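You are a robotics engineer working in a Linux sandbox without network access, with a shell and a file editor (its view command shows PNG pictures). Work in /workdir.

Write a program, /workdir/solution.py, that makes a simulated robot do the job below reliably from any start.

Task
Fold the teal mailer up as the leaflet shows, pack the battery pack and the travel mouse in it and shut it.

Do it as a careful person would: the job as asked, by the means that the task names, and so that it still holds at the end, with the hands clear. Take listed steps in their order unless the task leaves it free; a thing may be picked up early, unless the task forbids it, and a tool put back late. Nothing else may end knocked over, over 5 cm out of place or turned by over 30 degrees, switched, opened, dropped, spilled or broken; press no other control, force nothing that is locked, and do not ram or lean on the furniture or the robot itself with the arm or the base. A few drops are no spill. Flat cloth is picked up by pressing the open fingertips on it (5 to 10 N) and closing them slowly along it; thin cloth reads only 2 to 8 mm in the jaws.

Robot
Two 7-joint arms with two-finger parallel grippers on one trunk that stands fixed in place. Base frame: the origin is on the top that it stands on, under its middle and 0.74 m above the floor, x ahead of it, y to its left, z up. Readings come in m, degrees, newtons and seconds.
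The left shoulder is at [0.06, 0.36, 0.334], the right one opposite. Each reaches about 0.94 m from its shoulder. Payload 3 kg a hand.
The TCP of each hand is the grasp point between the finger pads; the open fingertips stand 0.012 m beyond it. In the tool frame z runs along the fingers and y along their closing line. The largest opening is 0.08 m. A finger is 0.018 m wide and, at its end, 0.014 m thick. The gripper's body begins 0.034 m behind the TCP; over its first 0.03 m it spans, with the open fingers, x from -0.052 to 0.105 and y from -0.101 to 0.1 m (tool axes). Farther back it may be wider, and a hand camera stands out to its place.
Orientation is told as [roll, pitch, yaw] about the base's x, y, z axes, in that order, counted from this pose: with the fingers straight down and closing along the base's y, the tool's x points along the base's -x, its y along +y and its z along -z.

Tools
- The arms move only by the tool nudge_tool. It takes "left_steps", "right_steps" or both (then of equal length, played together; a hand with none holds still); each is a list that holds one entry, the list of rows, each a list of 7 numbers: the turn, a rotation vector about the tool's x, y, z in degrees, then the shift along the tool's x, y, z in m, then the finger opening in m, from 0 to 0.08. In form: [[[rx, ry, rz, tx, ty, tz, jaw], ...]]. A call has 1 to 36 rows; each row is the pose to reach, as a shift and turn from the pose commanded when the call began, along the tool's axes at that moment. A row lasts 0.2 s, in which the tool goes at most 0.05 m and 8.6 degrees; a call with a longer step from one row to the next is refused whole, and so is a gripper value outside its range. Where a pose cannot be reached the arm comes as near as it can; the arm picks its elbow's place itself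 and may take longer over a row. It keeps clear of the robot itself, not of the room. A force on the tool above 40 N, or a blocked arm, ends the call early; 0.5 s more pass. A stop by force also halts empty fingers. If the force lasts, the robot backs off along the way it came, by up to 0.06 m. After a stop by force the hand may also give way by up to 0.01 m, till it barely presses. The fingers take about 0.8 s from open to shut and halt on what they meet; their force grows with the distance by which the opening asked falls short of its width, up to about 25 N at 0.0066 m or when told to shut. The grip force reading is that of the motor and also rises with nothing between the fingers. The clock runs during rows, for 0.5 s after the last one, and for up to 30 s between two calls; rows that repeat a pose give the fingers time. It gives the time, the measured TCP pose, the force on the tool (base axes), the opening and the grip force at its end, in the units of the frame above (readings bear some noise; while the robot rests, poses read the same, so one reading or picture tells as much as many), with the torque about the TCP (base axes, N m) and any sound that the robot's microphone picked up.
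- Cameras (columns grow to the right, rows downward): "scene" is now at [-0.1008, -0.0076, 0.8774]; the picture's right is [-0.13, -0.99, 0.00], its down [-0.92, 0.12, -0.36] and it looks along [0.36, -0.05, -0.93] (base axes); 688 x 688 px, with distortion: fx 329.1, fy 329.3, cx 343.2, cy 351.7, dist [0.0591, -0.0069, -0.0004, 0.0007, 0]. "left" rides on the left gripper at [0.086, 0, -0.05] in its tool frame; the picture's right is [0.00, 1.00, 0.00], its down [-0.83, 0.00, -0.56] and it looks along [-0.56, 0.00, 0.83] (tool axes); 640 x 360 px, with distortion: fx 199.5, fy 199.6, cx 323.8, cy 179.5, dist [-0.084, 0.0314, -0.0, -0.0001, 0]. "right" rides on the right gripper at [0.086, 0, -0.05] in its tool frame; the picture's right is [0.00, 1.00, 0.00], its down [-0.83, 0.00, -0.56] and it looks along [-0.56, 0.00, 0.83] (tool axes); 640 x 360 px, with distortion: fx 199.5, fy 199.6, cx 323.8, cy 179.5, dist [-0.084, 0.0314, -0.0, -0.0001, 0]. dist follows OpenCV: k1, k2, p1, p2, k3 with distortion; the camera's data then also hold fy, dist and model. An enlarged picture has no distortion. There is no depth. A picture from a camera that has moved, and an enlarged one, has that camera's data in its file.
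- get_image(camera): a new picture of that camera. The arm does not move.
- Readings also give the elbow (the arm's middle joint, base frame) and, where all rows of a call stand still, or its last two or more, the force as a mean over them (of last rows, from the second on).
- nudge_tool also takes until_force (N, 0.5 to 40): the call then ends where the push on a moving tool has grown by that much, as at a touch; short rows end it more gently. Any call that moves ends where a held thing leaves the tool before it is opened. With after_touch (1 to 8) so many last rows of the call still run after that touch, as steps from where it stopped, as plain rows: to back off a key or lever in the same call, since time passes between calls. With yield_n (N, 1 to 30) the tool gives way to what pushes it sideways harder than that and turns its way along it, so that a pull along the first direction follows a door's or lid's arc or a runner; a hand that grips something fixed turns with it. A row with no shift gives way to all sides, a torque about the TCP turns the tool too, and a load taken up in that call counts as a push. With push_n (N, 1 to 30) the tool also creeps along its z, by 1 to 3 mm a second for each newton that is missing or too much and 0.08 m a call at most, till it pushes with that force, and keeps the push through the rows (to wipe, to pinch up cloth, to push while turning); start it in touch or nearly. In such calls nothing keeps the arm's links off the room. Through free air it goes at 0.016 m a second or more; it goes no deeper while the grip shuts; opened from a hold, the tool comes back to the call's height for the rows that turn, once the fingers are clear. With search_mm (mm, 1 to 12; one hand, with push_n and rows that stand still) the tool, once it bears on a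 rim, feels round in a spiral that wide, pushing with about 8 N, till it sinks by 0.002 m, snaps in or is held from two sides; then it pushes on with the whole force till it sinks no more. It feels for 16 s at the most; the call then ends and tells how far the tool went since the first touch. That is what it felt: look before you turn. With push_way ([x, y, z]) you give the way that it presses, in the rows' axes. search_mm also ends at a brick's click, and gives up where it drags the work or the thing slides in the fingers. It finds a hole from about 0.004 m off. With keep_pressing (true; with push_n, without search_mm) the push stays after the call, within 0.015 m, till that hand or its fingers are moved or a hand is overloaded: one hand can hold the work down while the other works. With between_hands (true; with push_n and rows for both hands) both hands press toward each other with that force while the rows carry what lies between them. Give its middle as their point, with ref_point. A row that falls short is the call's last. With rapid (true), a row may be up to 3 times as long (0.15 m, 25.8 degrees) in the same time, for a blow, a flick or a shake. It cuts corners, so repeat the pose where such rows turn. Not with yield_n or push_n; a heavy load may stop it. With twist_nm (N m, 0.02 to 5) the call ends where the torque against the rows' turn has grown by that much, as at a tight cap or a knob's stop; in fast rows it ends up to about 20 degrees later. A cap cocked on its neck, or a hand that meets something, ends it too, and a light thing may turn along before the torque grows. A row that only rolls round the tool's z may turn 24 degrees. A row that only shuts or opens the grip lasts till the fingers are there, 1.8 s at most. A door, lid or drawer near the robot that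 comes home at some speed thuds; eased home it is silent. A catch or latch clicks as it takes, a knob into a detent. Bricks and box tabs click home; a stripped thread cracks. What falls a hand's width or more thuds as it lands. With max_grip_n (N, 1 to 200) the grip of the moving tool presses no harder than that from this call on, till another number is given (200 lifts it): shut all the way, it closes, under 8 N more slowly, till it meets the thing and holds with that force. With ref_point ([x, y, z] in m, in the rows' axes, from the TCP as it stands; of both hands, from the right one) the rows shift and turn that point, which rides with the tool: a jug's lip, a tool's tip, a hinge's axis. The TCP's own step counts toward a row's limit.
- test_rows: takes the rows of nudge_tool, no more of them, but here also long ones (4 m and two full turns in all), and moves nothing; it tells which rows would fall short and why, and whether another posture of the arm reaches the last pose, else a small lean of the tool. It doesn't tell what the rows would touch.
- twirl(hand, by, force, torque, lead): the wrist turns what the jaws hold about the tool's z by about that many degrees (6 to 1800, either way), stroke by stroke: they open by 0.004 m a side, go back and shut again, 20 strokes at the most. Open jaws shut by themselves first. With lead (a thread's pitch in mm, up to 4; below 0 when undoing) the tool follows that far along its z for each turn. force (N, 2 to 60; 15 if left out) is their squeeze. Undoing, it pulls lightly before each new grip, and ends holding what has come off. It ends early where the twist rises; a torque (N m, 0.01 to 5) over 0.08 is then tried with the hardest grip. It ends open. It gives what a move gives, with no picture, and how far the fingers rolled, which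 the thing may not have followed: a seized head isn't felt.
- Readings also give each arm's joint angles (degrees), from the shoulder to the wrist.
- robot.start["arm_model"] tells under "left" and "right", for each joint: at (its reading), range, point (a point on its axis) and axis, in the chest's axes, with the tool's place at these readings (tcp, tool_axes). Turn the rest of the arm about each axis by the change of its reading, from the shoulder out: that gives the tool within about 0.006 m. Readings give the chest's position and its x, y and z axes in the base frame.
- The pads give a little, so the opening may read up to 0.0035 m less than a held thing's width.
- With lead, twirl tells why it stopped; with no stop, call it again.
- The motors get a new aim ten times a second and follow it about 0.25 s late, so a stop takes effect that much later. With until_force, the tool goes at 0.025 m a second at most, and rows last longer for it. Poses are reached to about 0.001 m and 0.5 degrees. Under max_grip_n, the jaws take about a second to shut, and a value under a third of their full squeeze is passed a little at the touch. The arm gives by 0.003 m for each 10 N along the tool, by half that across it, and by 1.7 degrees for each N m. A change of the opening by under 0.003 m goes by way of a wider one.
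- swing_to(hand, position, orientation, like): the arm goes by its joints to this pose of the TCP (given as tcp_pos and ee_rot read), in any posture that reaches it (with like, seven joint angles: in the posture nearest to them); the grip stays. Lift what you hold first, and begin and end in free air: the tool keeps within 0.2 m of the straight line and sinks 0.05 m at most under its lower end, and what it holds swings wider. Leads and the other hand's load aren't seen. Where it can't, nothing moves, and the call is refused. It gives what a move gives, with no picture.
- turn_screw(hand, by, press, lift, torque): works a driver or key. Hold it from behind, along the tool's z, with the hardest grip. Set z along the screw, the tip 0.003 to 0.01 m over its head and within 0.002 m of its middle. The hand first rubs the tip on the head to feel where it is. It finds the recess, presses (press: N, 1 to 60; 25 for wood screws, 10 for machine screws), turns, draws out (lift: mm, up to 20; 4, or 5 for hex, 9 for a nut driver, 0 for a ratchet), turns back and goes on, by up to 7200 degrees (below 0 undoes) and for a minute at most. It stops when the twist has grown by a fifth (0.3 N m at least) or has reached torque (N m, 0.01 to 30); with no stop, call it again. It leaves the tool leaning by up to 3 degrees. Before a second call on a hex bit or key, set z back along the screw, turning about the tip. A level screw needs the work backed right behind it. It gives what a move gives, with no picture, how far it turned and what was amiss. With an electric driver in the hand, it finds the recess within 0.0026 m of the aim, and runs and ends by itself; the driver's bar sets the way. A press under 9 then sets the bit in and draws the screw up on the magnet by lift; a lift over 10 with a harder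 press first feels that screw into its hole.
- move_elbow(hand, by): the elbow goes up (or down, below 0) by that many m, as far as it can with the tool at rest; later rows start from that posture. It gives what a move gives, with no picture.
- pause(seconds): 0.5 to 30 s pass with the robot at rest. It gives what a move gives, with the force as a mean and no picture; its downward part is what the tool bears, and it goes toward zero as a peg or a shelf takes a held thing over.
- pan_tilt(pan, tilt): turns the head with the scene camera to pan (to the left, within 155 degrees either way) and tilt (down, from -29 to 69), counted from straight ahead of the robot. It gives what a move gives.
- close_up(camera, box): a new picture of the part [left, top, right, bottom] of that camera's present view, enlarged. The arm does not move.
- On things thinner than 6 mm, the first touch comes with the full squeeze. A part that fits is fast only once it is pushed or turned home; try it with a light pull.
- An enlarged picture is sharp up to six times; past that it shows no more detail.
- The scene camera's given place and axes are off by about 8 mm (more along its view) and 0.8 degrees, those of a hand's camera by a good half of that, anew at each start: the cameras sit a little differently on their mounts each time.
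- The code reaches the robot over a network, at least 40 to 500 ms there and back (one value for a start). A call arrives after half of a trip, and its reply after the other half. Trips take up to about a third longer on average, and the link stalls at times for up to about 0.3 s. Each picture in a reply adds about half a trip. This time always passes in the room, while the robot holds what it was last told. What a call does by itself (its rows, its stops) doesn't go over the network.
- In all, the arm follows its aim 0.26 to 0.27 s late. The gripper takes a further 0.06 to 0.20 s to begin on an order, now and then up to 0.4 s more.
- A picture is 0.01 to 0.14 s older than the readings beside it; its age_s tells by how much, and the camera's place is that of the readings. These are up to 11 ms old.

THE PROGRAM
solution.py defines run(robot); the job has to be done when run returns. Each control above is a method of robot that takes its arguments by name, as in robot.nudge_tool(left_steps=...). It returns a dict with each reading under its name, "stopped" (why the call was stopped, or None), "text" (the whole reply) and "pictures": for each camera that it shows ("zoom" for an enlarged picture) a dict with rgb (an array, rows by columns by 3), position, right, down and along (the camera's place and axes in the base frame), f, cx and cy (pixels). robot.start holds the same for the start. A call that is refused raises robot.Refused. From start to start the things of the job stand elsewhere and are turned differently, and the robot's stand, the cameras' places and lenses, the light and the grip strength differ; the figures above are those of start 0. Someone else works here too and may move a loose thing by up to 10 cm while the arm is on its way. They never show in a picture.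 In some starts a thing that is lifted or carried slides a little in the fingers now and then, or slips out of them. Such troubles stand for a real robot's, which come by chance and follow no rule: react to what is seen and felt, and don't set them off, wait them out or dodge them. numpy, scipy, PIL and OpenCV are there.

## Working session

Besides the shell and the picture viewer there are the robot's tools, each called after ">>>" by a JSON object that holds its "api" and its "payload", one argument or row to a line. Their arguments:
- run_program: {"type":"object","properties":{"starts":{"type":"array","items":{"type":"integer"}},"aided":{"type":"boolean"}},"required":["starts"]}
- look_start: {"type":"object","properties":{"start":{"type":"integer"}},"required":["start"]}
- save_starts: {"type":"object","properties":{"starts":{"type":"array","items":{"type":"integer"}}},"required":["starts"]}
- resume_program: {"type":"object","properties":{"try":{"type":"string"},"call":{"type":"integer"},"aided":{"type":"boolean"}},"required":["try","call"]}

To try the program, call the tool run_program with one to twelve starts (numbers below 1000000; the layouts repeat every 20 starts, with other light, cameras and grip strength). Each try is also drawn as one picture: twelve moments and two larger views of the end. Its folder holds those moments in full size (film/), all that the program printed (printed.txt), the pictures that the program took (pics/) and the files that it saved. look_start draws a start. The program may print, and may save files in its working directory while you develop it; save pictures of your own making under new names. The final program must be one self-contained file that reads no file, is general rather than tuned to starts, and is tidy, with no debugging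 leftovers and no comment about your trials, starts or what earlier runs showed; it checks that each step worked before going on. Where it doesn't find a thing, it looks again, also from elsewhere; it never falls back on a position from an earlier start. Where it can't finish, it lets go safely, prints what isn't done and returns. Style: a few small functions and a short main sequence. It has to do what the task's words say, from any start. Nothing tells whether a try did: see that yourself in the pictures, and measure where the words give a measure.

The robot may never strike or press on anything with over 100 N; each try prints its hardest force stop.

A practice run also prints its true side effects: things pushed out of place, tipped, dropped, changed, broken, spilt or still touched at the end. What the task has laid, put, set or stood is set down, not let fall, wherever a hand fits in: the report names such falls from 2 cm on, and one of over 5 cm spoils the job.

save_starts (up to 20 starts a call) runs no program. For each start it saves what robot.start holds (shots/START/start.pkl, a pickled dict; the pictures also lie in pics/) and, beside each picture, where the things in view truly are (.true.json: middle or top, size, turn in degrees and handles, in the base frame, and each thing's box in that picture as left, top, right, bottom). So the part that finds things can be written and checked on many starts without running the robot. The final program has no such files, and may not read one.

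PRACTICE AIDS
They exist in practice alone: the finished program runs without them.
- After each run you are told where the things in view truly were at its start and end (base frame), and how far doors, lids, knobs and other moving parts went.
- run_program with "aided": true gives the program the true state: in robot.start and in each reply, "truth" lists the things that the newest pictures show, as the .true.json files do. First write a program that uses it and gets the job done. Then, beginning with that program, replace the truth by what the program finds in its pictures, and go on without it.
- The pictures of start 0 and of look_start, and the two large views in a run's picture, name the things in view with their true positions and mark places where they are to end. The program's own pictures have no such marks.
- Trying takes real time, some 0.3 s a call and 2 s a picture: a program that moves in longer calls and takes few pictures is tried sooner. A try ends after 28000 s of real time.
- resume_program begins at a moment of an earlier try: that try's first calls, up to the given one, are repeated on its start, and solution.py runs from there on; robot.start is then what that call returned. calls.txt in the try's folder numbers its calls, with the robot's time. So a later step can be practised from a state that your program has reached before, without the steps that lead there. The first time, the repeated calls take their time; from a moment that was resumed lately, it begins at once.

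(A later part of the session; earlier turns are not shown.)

```bash
cd /workdir; cat dev/job.py dev/aid.py
```

```text
def pick(rig, eyes, kind, choose):
    """Take an item, looking at it again from close by; gives its place and the grasp."""
    item = eyes.find(kind)
    for _ in tries(f"the {kind.name} could not be taken", 6):
        grasp = choose(item)
        hand, back = grasp.hand, -grasp.pose[1][:, 2]
        rig.swing(hand, shifted(grasp.pose, back * HOVER))
        rig.go(hand, (*shifted(grasp.pose, back * 0.06), WIDE_OPEN), *[shifted(grasp.pose, back * 0.036)] * 3)
        match, close = spot_item(eyes.view(hand), kind, eyes.table)
        twist = wrap(2 * (close.yaw - item.yaw)) / 2
        note('close', kind, match, close)
        below = match > 0.5 and distance(close.origin, item.origin) < 0.018 and abs(twist) < 15
        if below:
            pose = close.origin + turn(Z, twist) @ (grasp.pose[0] - item.origin), turn(Z, twist) @ grasp.pose[1]
            if rig.go(hand, *[shifted(pose, back * height * MM) for height in (34, 22, 13, 6, 0)]):
                rig.grip(hand, 0.0)
                trace('item', rig, hand)
                if rig.holds(hand, grasp.width):
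                    return close, grasp._replace(pose=pose)
        leave_item(rig, hand)
        item = close if match > 0.7 and not below else eyes.find(kind)


def clear_work_area(rig, eyes):
    """Move aside each item that the blank would sweep as it is turned."""
    box = eyes.mailer.frame()
    for kind, second in ((BATTERY, MOUSE), (MOUSE, BATTERY)):
        reach = SWEEP + kind.length * MM / 2
        for attempt in tries(f"the {kind.name} could not be moved aside", 4):
            if distance(eyes.find(kind).origin, PIVOT) > reach - 0.02 * (attempt > 0):
                break
            keep_off = [(PIVOT, reach), (eyes.find(second).origin, 0.1), (box.at(-180, 0), 0.1), (box.at(180, 0), 0.1)]
            item, grasp = pick(rig, eyes, kind, lambda item: item_grasps(item, kind)[0])
            radii = NEAREST + 0.008, np.clip(distance(item.origin, SHOULDER[grasp.hand]), 0.28, 0.315)
            shift_item(rig, item, grasp, free_spot(grasp.hand, kind, eyes.table, item.origin, keep_off, radii))


def push_out(rig, eyes):
    """Slide the blank till its front wall sticks out beyond the table."""
    for _ in tries("the blank could not be slid to the table's edge", 8):
        box = eyes.look("front wall")
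        crease = box.at(0, -HALF_DEEP)
        by = np.array([eyes.table.edge + 0.011 - crease[0], np.clip(crease[1], -0.07, 0.07) - crease[1], 0])
        if -0.03 < by[0] < 0.012 and abs(by[1]) < 0.06:
            return box
        drag(rig, box, by * min(1.3, 0.14 / np.linalg.norm(by)))


def move_mailer(rig, eyes, hand, camera, goal):
    """Carry the mailer by its front wall, which that hand may be holding already, till it is seen at a goal."""
    grasp = by_front_wall(camera)
    for _ in tries("the mailer could not be carried to its place", 4):
        box = eyes.mailer.frame()
        if rig.holds(hand, CARD) or take(rig, hand, grasp(box)):
            carry(rig, hand, grasp, box, goal)
            eyes.mailer.put(goal)
        let_go(rig, hand)
        rig.stand_by(hand)
        box = eyes.look("front wall")
        if distance(box.origin, goal.origin) < 0.014 and abs(wrap(box.yaw - goal.yaw)) < 6:
            return


def fold_front_wall(rig, eyes):
    """Bend the front wall up at the table's edge, turn the blank round by it, and crease it to stand upright."""
    if eyes.table.edge > 0.51:
        raise Trouble("the table has no free edge within reach")
    for _ in tries("the front wall could not be gripped"):
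        box = push_out(rig, eyes)
        hand = nearer_hand(box.at(0, -350))
        if raise_front_wall(rig, box, hand):
            break
        let_go(rig, hand)
        rig.stand_by(hand)
    eyes.mailer["front wall"] = 60
    move_mailer(rig, eyes, hand, box.side(hand), work_place(eyes.table, "right"))
    press_floor(rig, eyes.mailer.frame(), "left", 146, 34, WIDE_OPEN)
    for _ in tries("the front wall did not stay up"):
        crease_front_wall(rig, eyes.mailer.frame(), "right")
        eyes.look("front wall")
        if eyes.mailer["front wall"] > 80:
            return
        hold_down(rig, "left")


def fold_ears(rig, eyes, hand):
    """Fold in the two ears at that hand's end, while the other hand holds the blank down."""
    ears = {f"{hand} front ear": fold_front_ear, f"{hand} back ear": fold_back_ear}
    for _ in tries(f"the {hand} ears did not stay folded"):
        for name, fold in ears.items():
            if eyes.mailer[name] < 76:
                fold(rig, eyes.mailer.frame(), hand)
                eyes.mailer[name] = 86
        withdraw(rig, hand)
        rig.stand_by(hand)
        eyes.look(*ears)
        if min(eyes.mailer[name] for name in ears) >= 76:
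            return withdraw(rig, other(hand))
        hold_down(rig, other(hand))


def fold_all_ears(rig, eyes):
    fold_ears(rig, eyes, "right")
    rig.stand_by("left")
    eyes.look()
    move_mailer(rig, eyes, "right", 1, work_place(eyes.table, "left"))
    press_floor(rig, eyes.mailer.frame(), "right", 146, 34, WIDE_OPEN)
    fold_ears(rig, eyes, "left")


def bend_side_flap(rig, eyes, hand):
    """Bend a side flap up far enough to get a finger under it, while the other hand holds the mailer by a wall."""
    name = f"{hand} outer wall"
    for _ in tries(f"the {hand} side flap did not stay raised"):
        crease_side_flap(rig, eyes.mailer.frame(), hand)
        eyes.mailer[name] = 41
        eyes.look(name)
        if eyes.mailer[name] > 27:
            return


def raise_back_wall(rig, eyes):
    """Raise the back wall with the left hand; the right one ends up keeping it there."""
    for _ in tries("the back wall could not be raised"):
        box = eyes.mailer.frame()
        press_floor(rig, box, "right", 187, -8, 0.036)
        if raise_lid(rig, box, "left", eyes.mailer["back wall"]):
            rig.push("left", -Z, 7, keep_pressing=True)
            rig.go("right", *[shifted(rig.pose("right"), Z * height) for height in (0.01, 0.07)], step=0.016)
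            eyes.mailer.expect({"back wall": 92, "lid": 7, "tuck": -8})
            pin_back_wall(rig, eyes.look(), "left")
            eyes.mailer.expect({"back wall": 84, "lid": -5, "tuck": 0, "right back ear": 100})
            eyes.look("back wall")
            if 76 < eyes.mailer["back wall"] < 96:
                return
        let_go(rig, "left")
        rise(rig, "right", box.side("right") * box.x * 0.025 - box.y * 0.02)
        rig.stand_by(*HANDS)
        eyes.look("back wall", "lid")


def close_side(rig, eyes, hand, holder=None):
    """Raise a side's outer wall, roll its inner wall over the ears and press the tabs home."""
    roll_side_wall(rig, eyes.mailer.frame(), hand)
    eyes.mailer.expect({f"{hand} outer wall": 90, f"{hand} wall top": 87, f"{hand} inner wall": 58})
    pinch_side_wall(rig, eyes.look(), hand)
    eyes.mailer.expect({f"{hand} wall top": 71, f"{hand} inner wall": 109})
    seat_tabs(rig, eyes.look(), hand, holder)
    eyes.mailer.lock({f"{hand} {panel}": 90 for panel in ("front ear", "back ear", "outer wall", "wall top", "inner wall")})


def build_left_side(rig, eyes):
    for _ in tries("the front wall could not be gripped"):
        if take(rig, "right", by_front_wall(1)(eyes.look())):
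            break
        let_go(rig, "right")
    eyes.mailer["front wall"] = 88
    bend_side_flap(rig, eyes, "left")
    let_go(rig, "right")
    eyes.look()
    raise_back_wall(rig, eyes)
    close_side(rig, eyes, "left", "right")
    box = eyes.mailer.frame()
    rise(rig, "right", box.side("right") * box.x * 0.025 - box.y * 0.02)
    rig.stand_by("right")


def build_right_side(rig, eyes):
    """The left hand, still at its finished wall, turns the mailer by it and then holds it down."""
    grasp, goal = by_side_wall("left"), work_place(eyes.table)
    eyes.mailer["right back ear"] = 86
    for _ in tries("the mailer could not be carried to its place", 4):
        rig.go("left", (*shifted(rig.pose("left"), Z * 0.008), 0.04))
        box = eyes.look()
        rig.go("left", grasp(box), step=0.012)
        rig.grip("left", 0.0)
        carry(rig, "left", grasp, box, goal)
        eyes.mailer.put(goal)
        box = eyes.look()
        if rig.holds("left", 9.3) and distance(box.origin, goal.origin) < 0.014 and abs(wrap(box.yaw - goal.yaw)) < 6:
            break
    bend_side_flap(rig, eyes, "right")
    hold_wall_top(rig, eyes.mailer.frame(), "left")
    box = eyes.look()
    close_side(rig, eyes, "right")
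    eyes.mailer.lock({"front wall": 88, "back wall": 87})
    rise(rig, "left", Y * 0.025)
    rig.stand_by("left")
    rig.go("right", (*shifted(rig.pose("right"), Z * 0.008), 0.03), step=0.012)
    rise(rig, "right", -box.y * 0.005)
    rig.stand_by("right")


def pack(rig, eyes, kind):
    """Put an item in; one that can't be taken upright by its long sides is first shifted beside the mailer."""
    def choose(item):
        fit = [g for g in item_grasps(item, kind, True) if not g.lean and g.hand == nearer_hand(item.origin)]
        return (fit + item_grasps(item, kind))[0]

    for _ in tries(f"the {kind.name} could not be packed", 7):
        box = eyes.look()
        if eyes.is_packed(kind):
            return
        item, grasp = pick(rig, eyes, kind, choose)
        if grasp.lean or grasp.width != kind.width:
            shift_item(rig, item, grasp, free_spot(grasp.hand, kind, eyes.table, box.origin, [(box.origin, 0.21)]))
        else:
            lay_in(rig, eyes.look(), grasp, kind)


def fold_lid_flaps(rig, eyes, hand, with_tuck):
    """Fold the wing at that hand's end, after the tuck if asked, while the other hand holds the front wall."""
    holder, wing, mailer = other(hand), f"{hand} wing", eyes.mailer
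    for _ in tries(f"the lid's {hand} flaps did not stay folded", 4):
        box = eyes.look("lid", wing, "tuck")
        tuck_due, wing_due = with_tuck and mailer["tuck"] < 30, mailer[wing] < 87
        if not tuck_due and not wing_due:
            return
        way = out_from_under_lid(box, holder)
        rig.swing(holder, way[-1])
        rig.go(holder, *way[::-1], step=0.012)
        rig.grip(holder, 0.0)
        trace('grip', rig, holder)
        if rig.holds(holder, CARD):
            rig.push(holder, -Z, 12, keep_pressing=True)
            if tuck_due:
                crease_tuck(rig, box, hand, mailer["lid"], mailer["tuck"])
                mailer["tuck"] = 45
            if wing_due:
                fold_wing(rig, box, hand)
                mailer[wing] = 94
            rig.stand_by(hand)
        rig.grip(holder, WIDE_OPEN)
        rig.go(holder, *way, step=0.012)
        rig.stand_by(holder)


def shut(rig, eyes):
    for _ in tries("the lid did not stay shut"):
        shut_lid(rig, eyes.mailer.frame(), "right")
        rig.stand_by(*HANDS)
        eyes.mailer.expect({"lid": 90, "tuck": 88})
        eyes.look("lid")
        if 84 < eyes.mailer["lid"] < 106:
            return


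def give_up(rig):
    """Set down what is held, open both hands and take them away."""
    for hand in HANDS:
        if rig.jaw[hand] == 0 and rig.gap(hand) > 0.02:
            p, R = rig.pose(hand)
            rig.go(hand, (np.r_[p[:2], 0.018], R), step=0.005, until_force=5)
        rig.grip(hand, 0.07)
        rise(rig, hand, np.zeros(3))


STAGES = (("finding the mailer", lambda rig, eyes: eyes.survey()),
          ("clearing the work area", clear_work_area),
          ("the front wall", fold_front_wall),
          ("the ears", fold_all_ears),
          ("the back wall and the left side", build_left_side),
          ("the right side", build_right_side),
          ("packing the battery pack", lambda rig, eyes: pack(rig, eyes, BATTERY)),
          ("packing the travel mouse", lambda rig, eyes: pack(rig, eyes, MOUSE)),
          ("the left wing", lambda rig, eyes: fold_lid_flaps(rig, eyes, "left", False)),
          ("the tuck and the right wing", lambda rig, eyes: fold_lid_flaps(rig, eyes, "right", True)),
          ("shutting the lid", shut))


def run(robot):
    rig = Rig(robot)
    eyes = Eyes(rig)
    for index, (_, stage) in enumerate(STAGES):
        try:
            stage(rig, eyes)
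        except (Trouble, robot.Refused) as trouble:
            give_up(rig)
            print(f"Stopped: {trouble}. Not done: {', '.join(name for name, _ in STAGES[index:])}.")
            return
    print("The mailer is folded, packed and shut.")

# ---------------------------------------------------------------- dev overlay (logging only)
import pickle, builtins, traceback
from PIL import Image
def log(*a):
    with open('log.txt','a') as f: builtins.print(*a,file=f)
def print(*a): log(*a); builtins.print(*a)
np.set_printoptions(precision=4,suppress=True,linewidth=200)
def trace(tag,rig,h):
    l=rig.now; d=(np.array(l[h+'_tcp_pos'])-rig.aim(h)[0])*1000
    log(f"{tag} t={l['time_s']:.0f} {h[0]} p{l[h+'_tcp_pos']} d{d.round(1)} F{l[h+'_contact_force']} g{l[h+'_finger_gap']} q{np.round(l[h+'_joint angles']).astype(int)}")
TRUTH={}; PICS={}; NP=[0]; CALLS=[0]; AIDED=[False]
NAME=lambda k:k.replace('lid wing','wing').replace('tuck flap','tuck')
def angles(T): return {NAME(t['name'][12:]):t['now'] for t in T if 'now' in t and 'mailer' in t['name']}
def short(k): return ''.join(w[0] for w in k.split()).upper() if ' ' in k else k
LAST={}
def ang(T):
    m=[t for t in T if t['name']=='teal mailer']; A=angles(T); ch={k:v for k,v in A.items() if abs(v-LAST.get(k,0))>1.5}; LAST.update(ch)
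    return ' '.join(f"{short(k)}={v:.0f}" for k,v in sorted(ch.items()))+(f"  @{m[0]['centre'][:2]} {m[0]['yaw']:.0f}"+(f" tilt{m[0]['tilt']}" if m[0]['tilt'] else '') if m else '')
def keep(rig,tag,pics,T):
    NP[0]+=1; name='p%02d'%NP[0]; Image.fromarray(list(pics.values())[0]['rgb']).save(name+'.png')
    pickle.dump(dict(pictures=pics,tag=tag,truth=T,reply={k:v for k,v in rig.now.items() if k not in('pictures','truth','text')}),open(name+'.pkl','wb')); return name
def peek(rig,cam='scene'):
    if not AIDED[0]: return
    r=rig.robot.get_image(camera=cam); T=r.get('truth',[]); log(' ',keep(rig,'peek',r['pictures'],T),cam[0],ang(T))
class Spy:
    def __init__(s,robot): s._r=robot; s.start=robot.start; s.Refused=robot.Refused; s.ey=0
    def __getattr__(s,name):
        def call(**k):
            try: r=getattr(s._r,name)(**k)
            except s.Refused as e: log('REFUSED',name,str(e)[:200]); raise
            CALLS[0]+=1; PICS.update(r.get('pictures') or {}); TRUTH.update({t['name']:t for t in r.get('truth',[])})
            if r.get('stopped') and 'as much as was asked' not in r['stopped']: log('STOP',r.get('time_s'),'#%d'%CALLS[0],name,r['stopped'][:150])
            if name in('nudge_tool','swing_to'):
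                extra=[x for x in r['text'].split('\n') if x and not x.startswith(('left_','right_','time_s','chest','head pan','left joints','right joints','stopped','stops so far')) and 'so far' not in x]
                if extra and name=='nudge_tool': log('TXT',r['time_s'],' | '.join(extra)[:200])
                y=r['left_elbow'][1]
                if y>.415 and abs(y-s.ey)>.01: log('ELBOW',round(r['time_s']),r['left_elbow'],np.round(r['left_joint angles']).astype(int))
                s.ey=y
            return r
        return call
PARTS={'left inner wall':(-.1854,0),'right inner wall':(.1854,0),'left outer wall':(-.1203,0),'right outer wall':(.1203,0),'back wall':(0,.0835)}
def true_box(r):
    T={t['name'][12:]:t for t in r['truth'] if 'teal mailer' in t['name']}; m=T['']; A=[(0,0)];B=[m['centre'][:2]]
    for k,v in PARTS.items():
        if k in T and abs(T[k]['now'])<2 and T[k]['centre'][2]<.004: A.append(v);B.append(T[k]['centre'][:2])
    A=np.array(A)@[1,1j];B=np.array(B)@[1,1j]
    if len(A)<3: return Frame(m['centre'],m['yaw'])
    w=np.sum((B-B.mean())*np.conj(A-A.mean()));w/=abs(w);c=B.mean()-w*A.mean()
    return Frame([c.real,c.imag],np.degrees(np.angle(w)))
def note(tag,kind,match,f):
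    t=TRUTH.get(kind.name); e=''
    if t: T=Frame(t['centre'],t['yaw']+90*(kind is MOUSE)); e='err %s %.0f'%(T.local(f.origin)[:2].round(1),wrap(2*(f.yaw-T.yaw))/2)
    log(' ',tag,kind.name,'%.2f'%match,f.origin[:2].round(3),round(f.yaw),e)
_look,_find,_follow,_survey=Eyes.look,Eyes.find,Mailer.follow,Eyes.survey; SUP=[]
def follow(s,*a): v=_follow(s,*a); SUP.append(round(v,2)); return v
def look(s,*ch):
    PICS.clear(); TRUTH.clear(); SUP.clear(); before=s.mailer.state.copy(); f=_look(s,*ch); T=list(TRUTH.values()); e=''
    name=keep(s.rig,('look',ch,before,s.mailer.state.copy(),s.mailer.loose.copy(),{k:v.copy() for k,v in s.mounts.items()}),dict(PICS),T)
    if 'teal mailer' in TRUTH:
        t=true_box(dict(truth=T)); e='err%s'%np.r_[t.local(f.origin)[:2],wrap(f.yaw-t.yaw)].round(1)
        e+=''.join(' !%s%+.0f'%(short(k),s.mailer[k]-v) for k,v in angles(T).items() if abs(s.mailer[k]-v)>(3 if k in ch else 9))
    else: e='%s %.0f'%(f.origin[:2].round(3),f.yaw)
    log(' ',name,'LOOK t=%.0f #%d'%(s.rig.now['time_s'],CALLS[0]),SUP,' '.join('%s~%.0f'%(short(k),s.mailer[k]) for k in ch),e,'|',ang(T)); return f
def find(s,kind):
    PICS.clear(); f=_find(s,kind); note('find '+keep(s.rig,'find',dict(PICS),list(TRUTH.values())),kind,0,f); return f
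def survey(s): _survey(s); log('edge %.3f'%s.table.edge,s.mailer.state[:3].round(1))
Eyes.look,Eyes.find,Mailer.follow,Eyes.survey=look,find,follow,survey
def staged(name,f):
    def g(rig,eyes):
        log('==',name,rig.now['time_s'],'#%d'%CALLS[0]); pickle.dump((eyes.mailer.state,eyes.mailer.loose,eyes.mounts,eyes.table and eyes.table.__dict__,CALLS[0]),open('stage%d.pkl'%[n for n,_ in STAGES].index(name),'wb')); f(rig,eyes)
    return name,g
STAGES=tuple(staged(*s) for s in STAGES); _run=run
def run(robot):
    AIDED[0]='truth' in robot.start
    try: _run(Spy(robot))
    except Exception: print(traceback.format_exc()[-900:])
```

```bash
cd /workdir; cat dev/vision.py dev/items.py
```

```text
class View:
    """A picture freed of distortion, with its camera's place; `mount` is that camera's error: a turn and a shift."""

    def __init__(self, picture, mount):
        self.mount = mount
        self.given = picture["position"], np.column_stack([picture["right"], picture["down"], picture["along"]])
        self.lens = np.array([[picture["f"], 0, picture["cx"]], [0, picture.get("fy", picture["f"]), picture["cy"]], [0, 0, 1]])
        rgb = cv2.undistort(picture["rgb"], self.lens, np.array(picture.get("dist", np.zeros(5))))
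        self.rgb = cv2.GaussianBlur(rgb.astype(np.float32), (0, 0), 0.6)
        red, green, blue = np.moveaxis(self.rgb, 2, 0)
        self.cyan = (green + blue) / 2 - red
        self.teal = self.cyan / (red + green + blue + 15)

    def place(self):
        position, R = self.given
        return position + R @ self.mount[3:], R @ cv2.Rodrigues(self.mount[:3])[0]

    def project(self, points):
        position, R = self.place()
        seen = (points - position) @ R @ self.lens.T
        return seen[..., :2] / np.maximum(seen[..., 2:], 0.005)

    def on_level(self, pixels, height):
        """The points at that height which these pixels show."""
        position, R = self.place()
        rays = np.c_[pixels, np.ones(len(pixels))] @ np.linalg.inv(self.lens).T @ R.T
        return position + rays * (height - position[2]) / np.minimum(rays[:, 2:], -0.01)

    def sample(self, image, pixels):
        return cv2.remap(image, pixels.astype(np.float32), None, cv2.INTER_LINEAR)


def panels():
    """The blank's panels: name, parent, the way from its crease into it, and its outline, starting at the crease."""
    def mirrored(half):
        return half + [(-x, y) for x, y in half[::-1]]

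    def both_edges(half):
        return half + [(x, -y) for x, y in half[::-1]]

    ear = [(87.5, 57.5), (134, 57.5), (137.8, 61.5), (137.8, 96), (112.5, 109.6), (87.5, 111.2)]
    wing = [(80, 116), (88, 117.5), (96, 121), (104, 127), (112, 135.5), (121, 146), (129.7, 160.5), (129.7, 194), (80, 211.5)]
    corner = [(53 + 22 * cos(a), 249 + 22 * sin(a)) for a in (0, 22, 45, 68, 90)]
    found = [("floor", None, Y, mirrored([(90.7, -54), (90.7, 54)])),
             ("front wall", "floor", -Y, mirrored([(87.5, -54), (87.5, -112.8), (11, -112.8), (5.5, -102.8)])),
             ("back wall", "floor", Y, mirrored([(87.5, 54), (87.5, 113)])),
             ("lid", "back wall", Y, mirrored([(80, 113), (80, 218)])),
             ("tuck", "lid", Y, mirrored([(75, 218), *corner]))]
    for side, s in (("left", -1), ("right", 1)):
        for name, parent, outline in (("front ear", "front wall", [(x, -y) for x, y in ear]),
                                      ("back ear", "back wall", ear),
                                      ("wing", "lid", wing),
                                      ("outer wall", "floor", both_edges([(90.7, 55.3), (150, 55.3)])),
                                      ("wall top", f"{side} outer wall", both_edges([(150, 51.7), (156.5, 51.7)])),
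                                      ("inner wall", f"{side} wall top", both_edges([(156.5, 49.9), (214.3, 49.9)]))):
            found.append((f"{side} {name}", parent, s * X, [(s * x, y) for x, y in outline]))
    return found


class Mailer:
    """The mailer as hinged panels. Its state is x and y in mm, its heading, and the angle of each crease."""

    def __init__(self):
        self.names, parents, self.outs, outlines = zip(*panels())
        self.parents = [self.names.index(name) if name else None for name in parents]
        self.outlines = [np.c_[outline, np.full(len(outline), CARD / 2)] for outline in outlines]
        self.state = np.zeros(2 + len(self.names))
        self.loose = np.ones(len(self.names) - 1, bool)
        self.chart = np.full((600, 600), -1, np.int16)
        marks = []
        for index, outline in enumerate(self.outlines):
            corners = outline[:, :2].astype(np.float32)
            cv2.fillPoly(self.chart, [np.round(corners + 300).astype(np.int32)], index)
            for start, end in zip(outline, np.roll(outline, -1, 0)):
                outward = unit(np.cross(end - start, Z)) * np.sign(cv2.contourArea(corners, True))
                count = int(np.linalg.norm(end - start) / 4)
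                marks += [(index, start + (end - start) * (i + 0.5) / count, outward) for i in range(count)]
        self.owner, self.marks, self.outward = map(np.array, zip(*marks))
        beyond, parents = self.panel_at(self.marks + self.outward), np.array([-2, *self.parents[1:], -2])
        self.crease = np.where(parents[self.owner] == beyond, self.owner, np.where(parents[beyond] == self.owner, beyond, 0))

    def panel_at(self, points):
        column, row = np.clip(points + 300.5, 0, 599).astype(int).T[:2]
        return self.chart[row, column]

    def __getitem__(self, name):
        return self.state[2 + self.names.index(name)]

    def __setitem__(self, name, angle):
        self.state[2 + self.names.index(name)] = angle

    def expect(self, angles):
        for name, angle in angles.items():
            self[name] = angle

    def frame(self):
        return Frame(self.state[:2] * MM, self.state[2])

    def put(self, frame):
        self.state[:3] = *frame.origin[:2] / MM, frame.yaw

    def unfolded(self, state):
        """For each panel, the turn and the shift that take it from the flat blank to where it is, in mm."""
        folds = Rotation.from_rotvec(np.vstack([Z, np.cross(self.outs[1:], Z)]) * state[2:, None], degrees=True).as_matrix()
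        turns, shifts = [folds[0]], [np.r_[state[:2], 0]]
        for fold, parent, outline in zip(folds[1:], self.parents[1:], self.outlines[1:]):
            turns.append(turns[parent] @ fold)
            shifts.append(shifts[parent] + (turns[parent] - turns[-1]) @ outline[0])
        return np.array(turns), np.array(shifts)

    def placed(self, state, owner, points):
        turns, shifts = self.unfolded(state)
        return (np.einsum("nij,nj->ni", turns[owner], points) + shifts[owner]) * MM

    def in_sight(self, view):
        """The outline's marks on the faces that a camera sees, unless another panel hides them."""
        turns, shifts = self.unfolded(self.state)
        eyes = np.einsum("nji,nj->ni", turns, view.place()[0] / MM - shifts)
        marks = self.marks + np.outer(np.sign(eyes[self.owner, 2]), Z * CARD / 2)
        points = self.placed(self.state, self.owner, marks) / MM
        sight = unit_rows(eyes[self.owner] - marks)
        clear = (np.abs(sight[:, 2]) > 0.15) & ((self.crease == 0) | (self.state[2 + self.crease] > 25))
        for index, eye in enumerate(eyes):
            there = (points - shifts[index]) @ turns[index]
            part = (CARD / 2 - there[:, 2]) / (eye[2] - there[:, 2])
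            met = self.panel_at(there + part[:, None] * (eye - there))
            clear &= (met != index) | (part < 0.003) | (part > 1) | (self.owner == index)
        return self.owner[clear], marks[clear], self.outward[clear]

    def edges(self, view, within):
        """For each mark in sight, the nearest end of the teal across its edge, if there is one within so many mm."""
        owner, marks, outward = self.in_sight(view)
        points, beside, along = (self.placed(self.state, owner, marks + by) for by in (0, outward, np.cross(outward, Z)))
        pixels = view.project(points)
        across = unit_rows(view.project(along) - pixels)[:, ::-1] * (1, -1)
        across *= np.sign(np.sum(across * (view.project(beside) - pixels), 1))[:, None]
        scale = view.lens[0, 0] * MM / np.linalg.norm(points - view.place()[0], axis=1)
        offsets = np.arange(-24, 25)
        lines = pixels[:, None] + across[:, None] * offsets[:, None]
        cyan, teal = view.sample(view.cyan, lines), view.sample(view.teal, lines)
        drop = np.roll(cyan, 1, 1) - np.roll(cyan, -1, 1)
        before, after, inside = np.roll(drop, 1, 1), np.roll(drop, -1, 1), np.roll(teal, 2, 1)
        ends = (drop > before) & (drop >= after) & (drop > 4) & (inside > TEAL) & (inside - np.roll(teal, -2, 1) > 0.1)
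        ends &= np.abs(offsets) < np.minimum(within * scale + 1.5, 22)[:, None]
        rows, best = np.arange(len(marks)), np.argmin(np.where(ends, np.abs(offsets), 99), 1)
        peak = ((before - after) / np.minimum(before + after - 2 * drop, -1e-3) / 2)[rows, best]
        level = np.sum(across * pixels, 1) + offsets[best] + peak
        found = ends[rows, best] & np.all((pixels > 25) & (pixels < np.array(view.teal.shape[::-1]) - 25), 1)
        return Edges(view, *(a[found] for a in (owner, marks, across, level, 1 / np.hypot(0.6, 0.6 * scale))))

    def misses(self, state, edges):
        pixels = edges.view.project(self.placed(state, edges.owner, edges.marks))
        return (np.sum(edges.across * pixels, 1) - edges.level) * edges.weight

    def fit(self, views, slack, mounts=()):
        """Move the state, each part within its slack, till the outline lies on the edges in the pictures.

        Cameras whose mounts are given are calibrated along with it."""
        free = np.flatnonzero(slack)
        spread = np.concatenate([slack[free], *[MOUNT_ERROR] * len(mounts)])
        prior = np.r_[self.state[free], np.zeros(6 * len(mounts))]
        values = np.concatenate([self.state[free], *mounts])

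        def misses(values):
            self.state[free] = values[:len(free)]
            for mount, value in zip(mounts, values[len(free):].reshape(-1, 6)):
                mount[:] = value
            return np.concatenate([self.misses(self.state, edges) for edges in found])

        for within in (16, 12, 8, 5, 3, 2, 2):
            found = [self.edges(view, within) for view in views]
            slopes = np.column_stack([misses(values + change / 100) for change in np.diag(spread)])
            now = misses(values)
            slopes, step = (slopes - now[:, None]) * 100, np.zeros(len(values))
            for _ in range(5):
                trust = 0.2 / (1 + ((now + slopes @ step) / (within / 2)) ** 2)
                step = np.linalg.solve(slopes.T * trust @ slopes + np.eye(len(step)),
                                       (prior - values) / spread - slopes.T * trust @ now)
            values = values + step * spread
            misses(values)

    def support(self, view):
        """The share of the outline in sight that lies on an edge in a picture."""
        return len(self.edges(view, 1).owner) / max(1, len(self.in_sight(view)[0]))

    def misfit(self, view):
        """By how many square mm the silhouette misses the teal in a picture; card that may be hidden counts less."""
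        scale = view.lens[0, 0] * MM / np.linalg.norm(self.frame().origin - view.place()[0])
        shadow, teal, rim = self.shadow(view, np.asarray, view.teal.shape), view.teal > TEAL, np.ones((2 * round(2 * scale) + 1,) * 2)
        return (np.sum(teal > cv2.dilate(shadow, rim)) + np.sum(teal < cv2.erode(shadow, rim)) * 0.15) / scale ** 2

    def scan(self, views, name):
        """Set a panel to the angle that suits the pictures best; where they don't tell, to the one expected."""
        def matched(angle):
            self[name] = angle
            seen = sum(len(self.edges(view, 0.8).owner) - self.misfit(view) / 35 for view in views)
            return seen - min(abs(angle - expected), 30) * 0.4

        expected = self[name]
        self[name] = max(range(-28, 130, 4), key=matched)

    def follow(self, views, changed):
        """Fit the state to new pictures; gives the support in the first of them."""
        for scanned in (changed, ()):
            self.fit(views, np.r_[8, 8, 3, np.where(np.abs(self.state[3:]) > 3, 5, 2) * self.loose])
            for name in scanned:
                self.scan(views, name)
        return self.support(views[0])

    def lock(self, angles):
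        """Note that some panels are held at these angles for good."""
        self.expect(angles)
        self.loose[[self.names.index(name) - 1 for name in angles]] = False

    def shadow(self, view, to_pixels, shape):
        """The mailer's silhouette, drawn where a function puts its corners."""
        image = np.zeros(shape, np.uint8)
        for turned, shift, outline in zip(*self.unfolded(self.state), self.outlines):
            cv2.fillPoly(image, [np.round(to_pixels(view.project((outline @ turned.T + shift) * MM))).astype(np.int32)], 1)
        return image

    def search(self, view):
        """Find the mailer, folded as far as it is, anywhere on the table; in doubt, turned as it was."""
        teal = (view.sample(view.teal, view.project(TABLE_GRID)) > TEAL).astype(np.float32)
        teal, best, was = cv2.copyMakeBorder(teal, 100, 100, 100, 100, cv2.BORDER_CONSTANT), (0, 0, 0), self.state[2]
        for yaw in range(0, 360, 3):
            self.put(Frame(PIVOT, yaw))
            shape = self.shadow(view, lambda p: (view.on_level(p, 0) - PIVOT)[:, 1::-1] / CELL + 100, (201, 201))
            scores = cv2.matchTemplate(teal, 2.0 * shape.astype(np.float32) - cv2.dilate(shape, np.ones((9, 9))), cv2.TM_CCORR)
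            best = max(best, (scores.max() / shape.sum() - abs(wrap(yaw - was)) / 1500, scores.argmax(), yaw))
        self.put(Frame(TABLE_GRID.reshape(-1, 3)[best[1]], best[2]))
        return best[0]


def colours(view):
    """Where a picture shows wood, neither wood nor card, the battery pack's colour, and the mouse's."""
    red, green, blue = np.moveaxis(view.rgb + 8, 2, 0)
    shades = np.dstack([np.log(green / red), np.log(blue / red), (green - blue) / np.maximum(red - blue, 8)])
    bench = view.sample(shades, view.project(TABLE_GRID[BENCH])).reshape(-1, 3)
    warm = np.vstack([bench[bench[:, 1] < -0.2], (-0.25, -0.55, 0.56)])
    wood = np.median(warm[warm[:, 1] < np.percentile(warm[:, 1], 10) + 0.2], 0)
    greener, bluer, yellower = np.moveaxis(shades - wood, 2, 0)
    redder, card = -yellower * (red - blue > 12), view.teal > TEAL      # a hue, which glare leaves as it is
    unlike = np.clip(np.maximum(np.hypot(greener, bluer) * 5 - 0.7, redder * 10 - 0.9), 0, 1)
    orange, pale = (redder > 0.1) & (redder < 0.35), (bluer > 0.25) & ~card & (green > 53)
    return Colours(*np.float32([unlike < 0.2, unlike * ~card, orange, pale]))


class Table:
    """The table top, taken as the convex outline of the wood in the pictures."""

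    def __init__(self, views):
        wood = np.any([view.sample(colours(view).wood, view.project(TABLE_GRID)) > 0.5 for view in views], 0)
        wood = cv2.morphologyEx(wood.astype(np.uint8), cv2.MORPH_OPEN, np.ones((7, 7)), borderValue=0)
        patches = cv2.connectedComponents(wood)[1]
        wood &= np.isin(patches, patches[BENCH])
        self.top = cv2.fillConvexPoly(np.zeros(wood.shape, np.float32), cv2.convexHull(cv2.findNonZero(wood)), 1)
        self.outline = cv2.convexHull(TABLE_GRID[wood > 0][:, :2].astype(np.float32))
        self.edge = np.percentile((TABLE_GRID[..., 0] * wood).max(0)[BENCH[1]], 70)

    def margin(self, point):
        return cv2.pointPolygonTest(self.outline, (float(point[0]), float(point[1])), True)


def body(kind):
    """Points whose hull is an item, in mm: a block for the battery pack, a dome for the mouse."""
    if kind is BATTERY:
        return np.array([(x, y, z) for x in (-0.5, 0.5) for y in (-0.5, 0.5) for z in (0, 1)]) * kind[1:4]
    ring = np.array([(cos(a), sin(a)) for a in range(0, 360, 15)])
    ring = np.sign(ring) * np.abs(ring) ** 0.75 / 2
    layers = ((0.95, 0), (1.02, 0.5), (0.86, 0.82), (0.5, 1))
    return np.vstack([np.c_[ring * scale, np.full(len(ring), z)] for scale, z in layers]) * kind[1:4]


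def outline_match(view, foreign, own, points):
    """How well the hull of some points matches a patch of an item's own colour, up to 1."""
    hull = cv2.convexHull(view.project(points).astype(np.float32))[:, 0]
    hull = np.vstack([hull, hull[:1]])
    run = np.r_[0, np.cumsum(np.linalg.norm(np.diff(hull, axis=0), axis=1))]
    rim = np.column_stack([np.interp(np.arange(80) * run[-1] / 80, run, part) for part in hull.T])
    sizes = np.array([0.2, 0.45, 0.7, 0.88, 0.97, 1.03, 1.12, 1.3])
    rings = rim.mean(0) + (rim - rim.mean(0)) * sizes[:, None, None]
    cover = view.sample(foreign, rings).mean(1)
    return (cover[2:5].mean() - cover[5:].mean()) * min(1.0, 1.8 * view.sample(own, rings[:3]).mean())


def likely_spots(view, kind, foreign, own, table):
    """The few places on the table, in mm, where an item's colour stands alone."""
    above = view.project(TABLE_GRID + Z * kind.height * MM / 2)

    def mean(image, size):
        cells = (round(size * MM / CELL) // 2 * 2 + 1,) * 2
        return cv2.blur(view.sample(image, above) * table.top, cells)

    likely = mean(own, kind.width * 0.8) * np.sqrt(np.abs(mean(1 - foreign, kind.length * 1.6)))
    for _ in range(3):
        spot = TABLE_GRID.reshape(-1, 3)[likely.argmax()]
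        likely[np.linalg.norm(TABLE_GRID - spot, axis=2) < 0.05] = -1
        yield spot / MM


def spot_item(view, kind, table):
    """How well the best patch of a picture matches an item, and its place."""
    seen, shape = colours(view), body(kind)
    own = seen.pale if kind is MOUSE else seen.orange

    def mismatch(place):
        return -outline_match(view, seen.foreign, own, (shape @ turn(Z, place[2]).T + (*place[:2], 0)) * MM)

    guesses = [spot + Z * yaw for spot in likely_spots(view, kind, seen.foreign, own, table) for yaw in (0, 60, 120)]
    fits = [minimize(mismatch, guess, method="Nelder-Mead", tol=0.3,
                     options={"initial_simplex": guess + np.diag([8, 8, 25, 0])[:, :3]}) for guess in guesses]
    best = min(fits, key=lambda fit: fit.fun)
    return -best.fun, Frame(best.x[:2] * MM, best.x[2])


class Eyes:
    """The cameras, and what they have shown of the table and the mailer."""

    def __init__(self, rig):
        self.rig, self.mailer = rig, Mailer()
        self.mounts = {camera: np.zeros(6) for camera in ("scene", *HANDS)}
        self.scene = self.table = None

    def view(self, camera):
        return View(self.rig.robot.get_image(camera=camera)["pictures"][camera], self.mounts[camera])

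    def zoom(self):
        """The scene camera's picture of the mailer, enlarged."""
        middle, half = self.scene.project(self.mailer.frame().at(0, 35, 30)), 0.34 * self.scene.lens[0, 0]
        box = np.clip(np.r_[middle - half, middle + half], 0, len(self.scene.teal)).astype(int).tolist()
        return View(self.rig.robot.close_up(camera="scene", box=box)["pictures"]["zoom"], self.mounts["scene"])

    def hover(self, hand, point, yaw):
        """A picture from a hand held over a point."""
        self.rig.swing(hand, (point, axes(Z, turn(Z, yaw * side_of(hand)) @ X)))
        return self.view(hand)

    def survey(self):
        """Find the flat blank and the table; pictures of the blank from several sides set the cameras right."""
        self.rig.stand_by(*HANDS)
        for attempt in tries("the flat mailer was not found"):
            if attempt:
                self.rig.robot.pan_tilt(pan=(0, 15, -15)[attempt], tilt=65)
            self.scene, *aside = map(self.view, self.mounts)
            if self.mailer.search(self.scene) < 0.5:
                continue
            middle, views = self.mailer.frame().at(0, 50), [self.zoom(), *aside]
            over = np.array([np.clip(middle[0] + 0.06, 0.36, 0.44), np.clip(middle[1], -0.1, 0.1), 0.18])
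            for hand in HANDS:
                views += [self.hover(hand, over, yaw) for yaw in (-30, 90)]
                self.rig.stand_by(hand)
            self.mailer.fit(views, np.r_[10, 10, 3, np.zeros(16)], list(self.mounts.values()))
            if min(self.mailer.support(views[0]), self.mailer.support(self.zoom())) > 0.3:
                break
        self.table = Table([self.scene, *aside])

    def look(self, *changed):
        """Where the mailer is now; the angles of the panels named are measured afresh."""
        mailer, views = self.mailer, [self.zoom(), *map(self.view, HANDS)]
        expected = mailer.state.copy()
        support, nearby = mailer.follow(views, changed), mailer.state.copy()
        if support < 0.5:
            mailer.state = expected
            mailer.search(views[0])
            if mailer.follow(views, changed) < max(0.4, support + 0.03):
                mailer.state = nearby
        return mailer.frame()

    def find(self, kind):
        """An item's place on the table; if it isn't seen from where the hands stand by, they look around."""
        def views():
            yield map(self.view, self.mounts)
            for x, y, yaw in ((0.40, 0.10, 0), (0.36, 0.14, 90), (0.42, 0.34, -20)):
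                for hand in HANDS:
                    view = self.hover(hand, np.array([x, y * side_of(hand), 0.27]), yaw)
                    self.rig.stand_by(hand)
                    yield [view]

        for batch in views():
            match, item = max((spot_item(view, kind, self.table) for view in batch), key=lambda found: found[0])
            if match > 0.55:
                return item
        raise Trouble(f"the {kind.name} was not found")

    def is_packed(self, kind):
        """Whether enough of an item's colour shows inside the mailer."""
        view, box = self.zoom(), self.mailer.frame()
        inside = box.origin + np.moveaxis(np.mgrid[-78:79:2, -50:51:2, 20:21][..., 0], 0, 2) @ box.R.T * MM
        own = colours(view).pale if kind is MOUSE else colours(view).orange
        return view.sample(own, view.project(inside)).sum() * 4 > 0.45 * kind.length * kind.width
```

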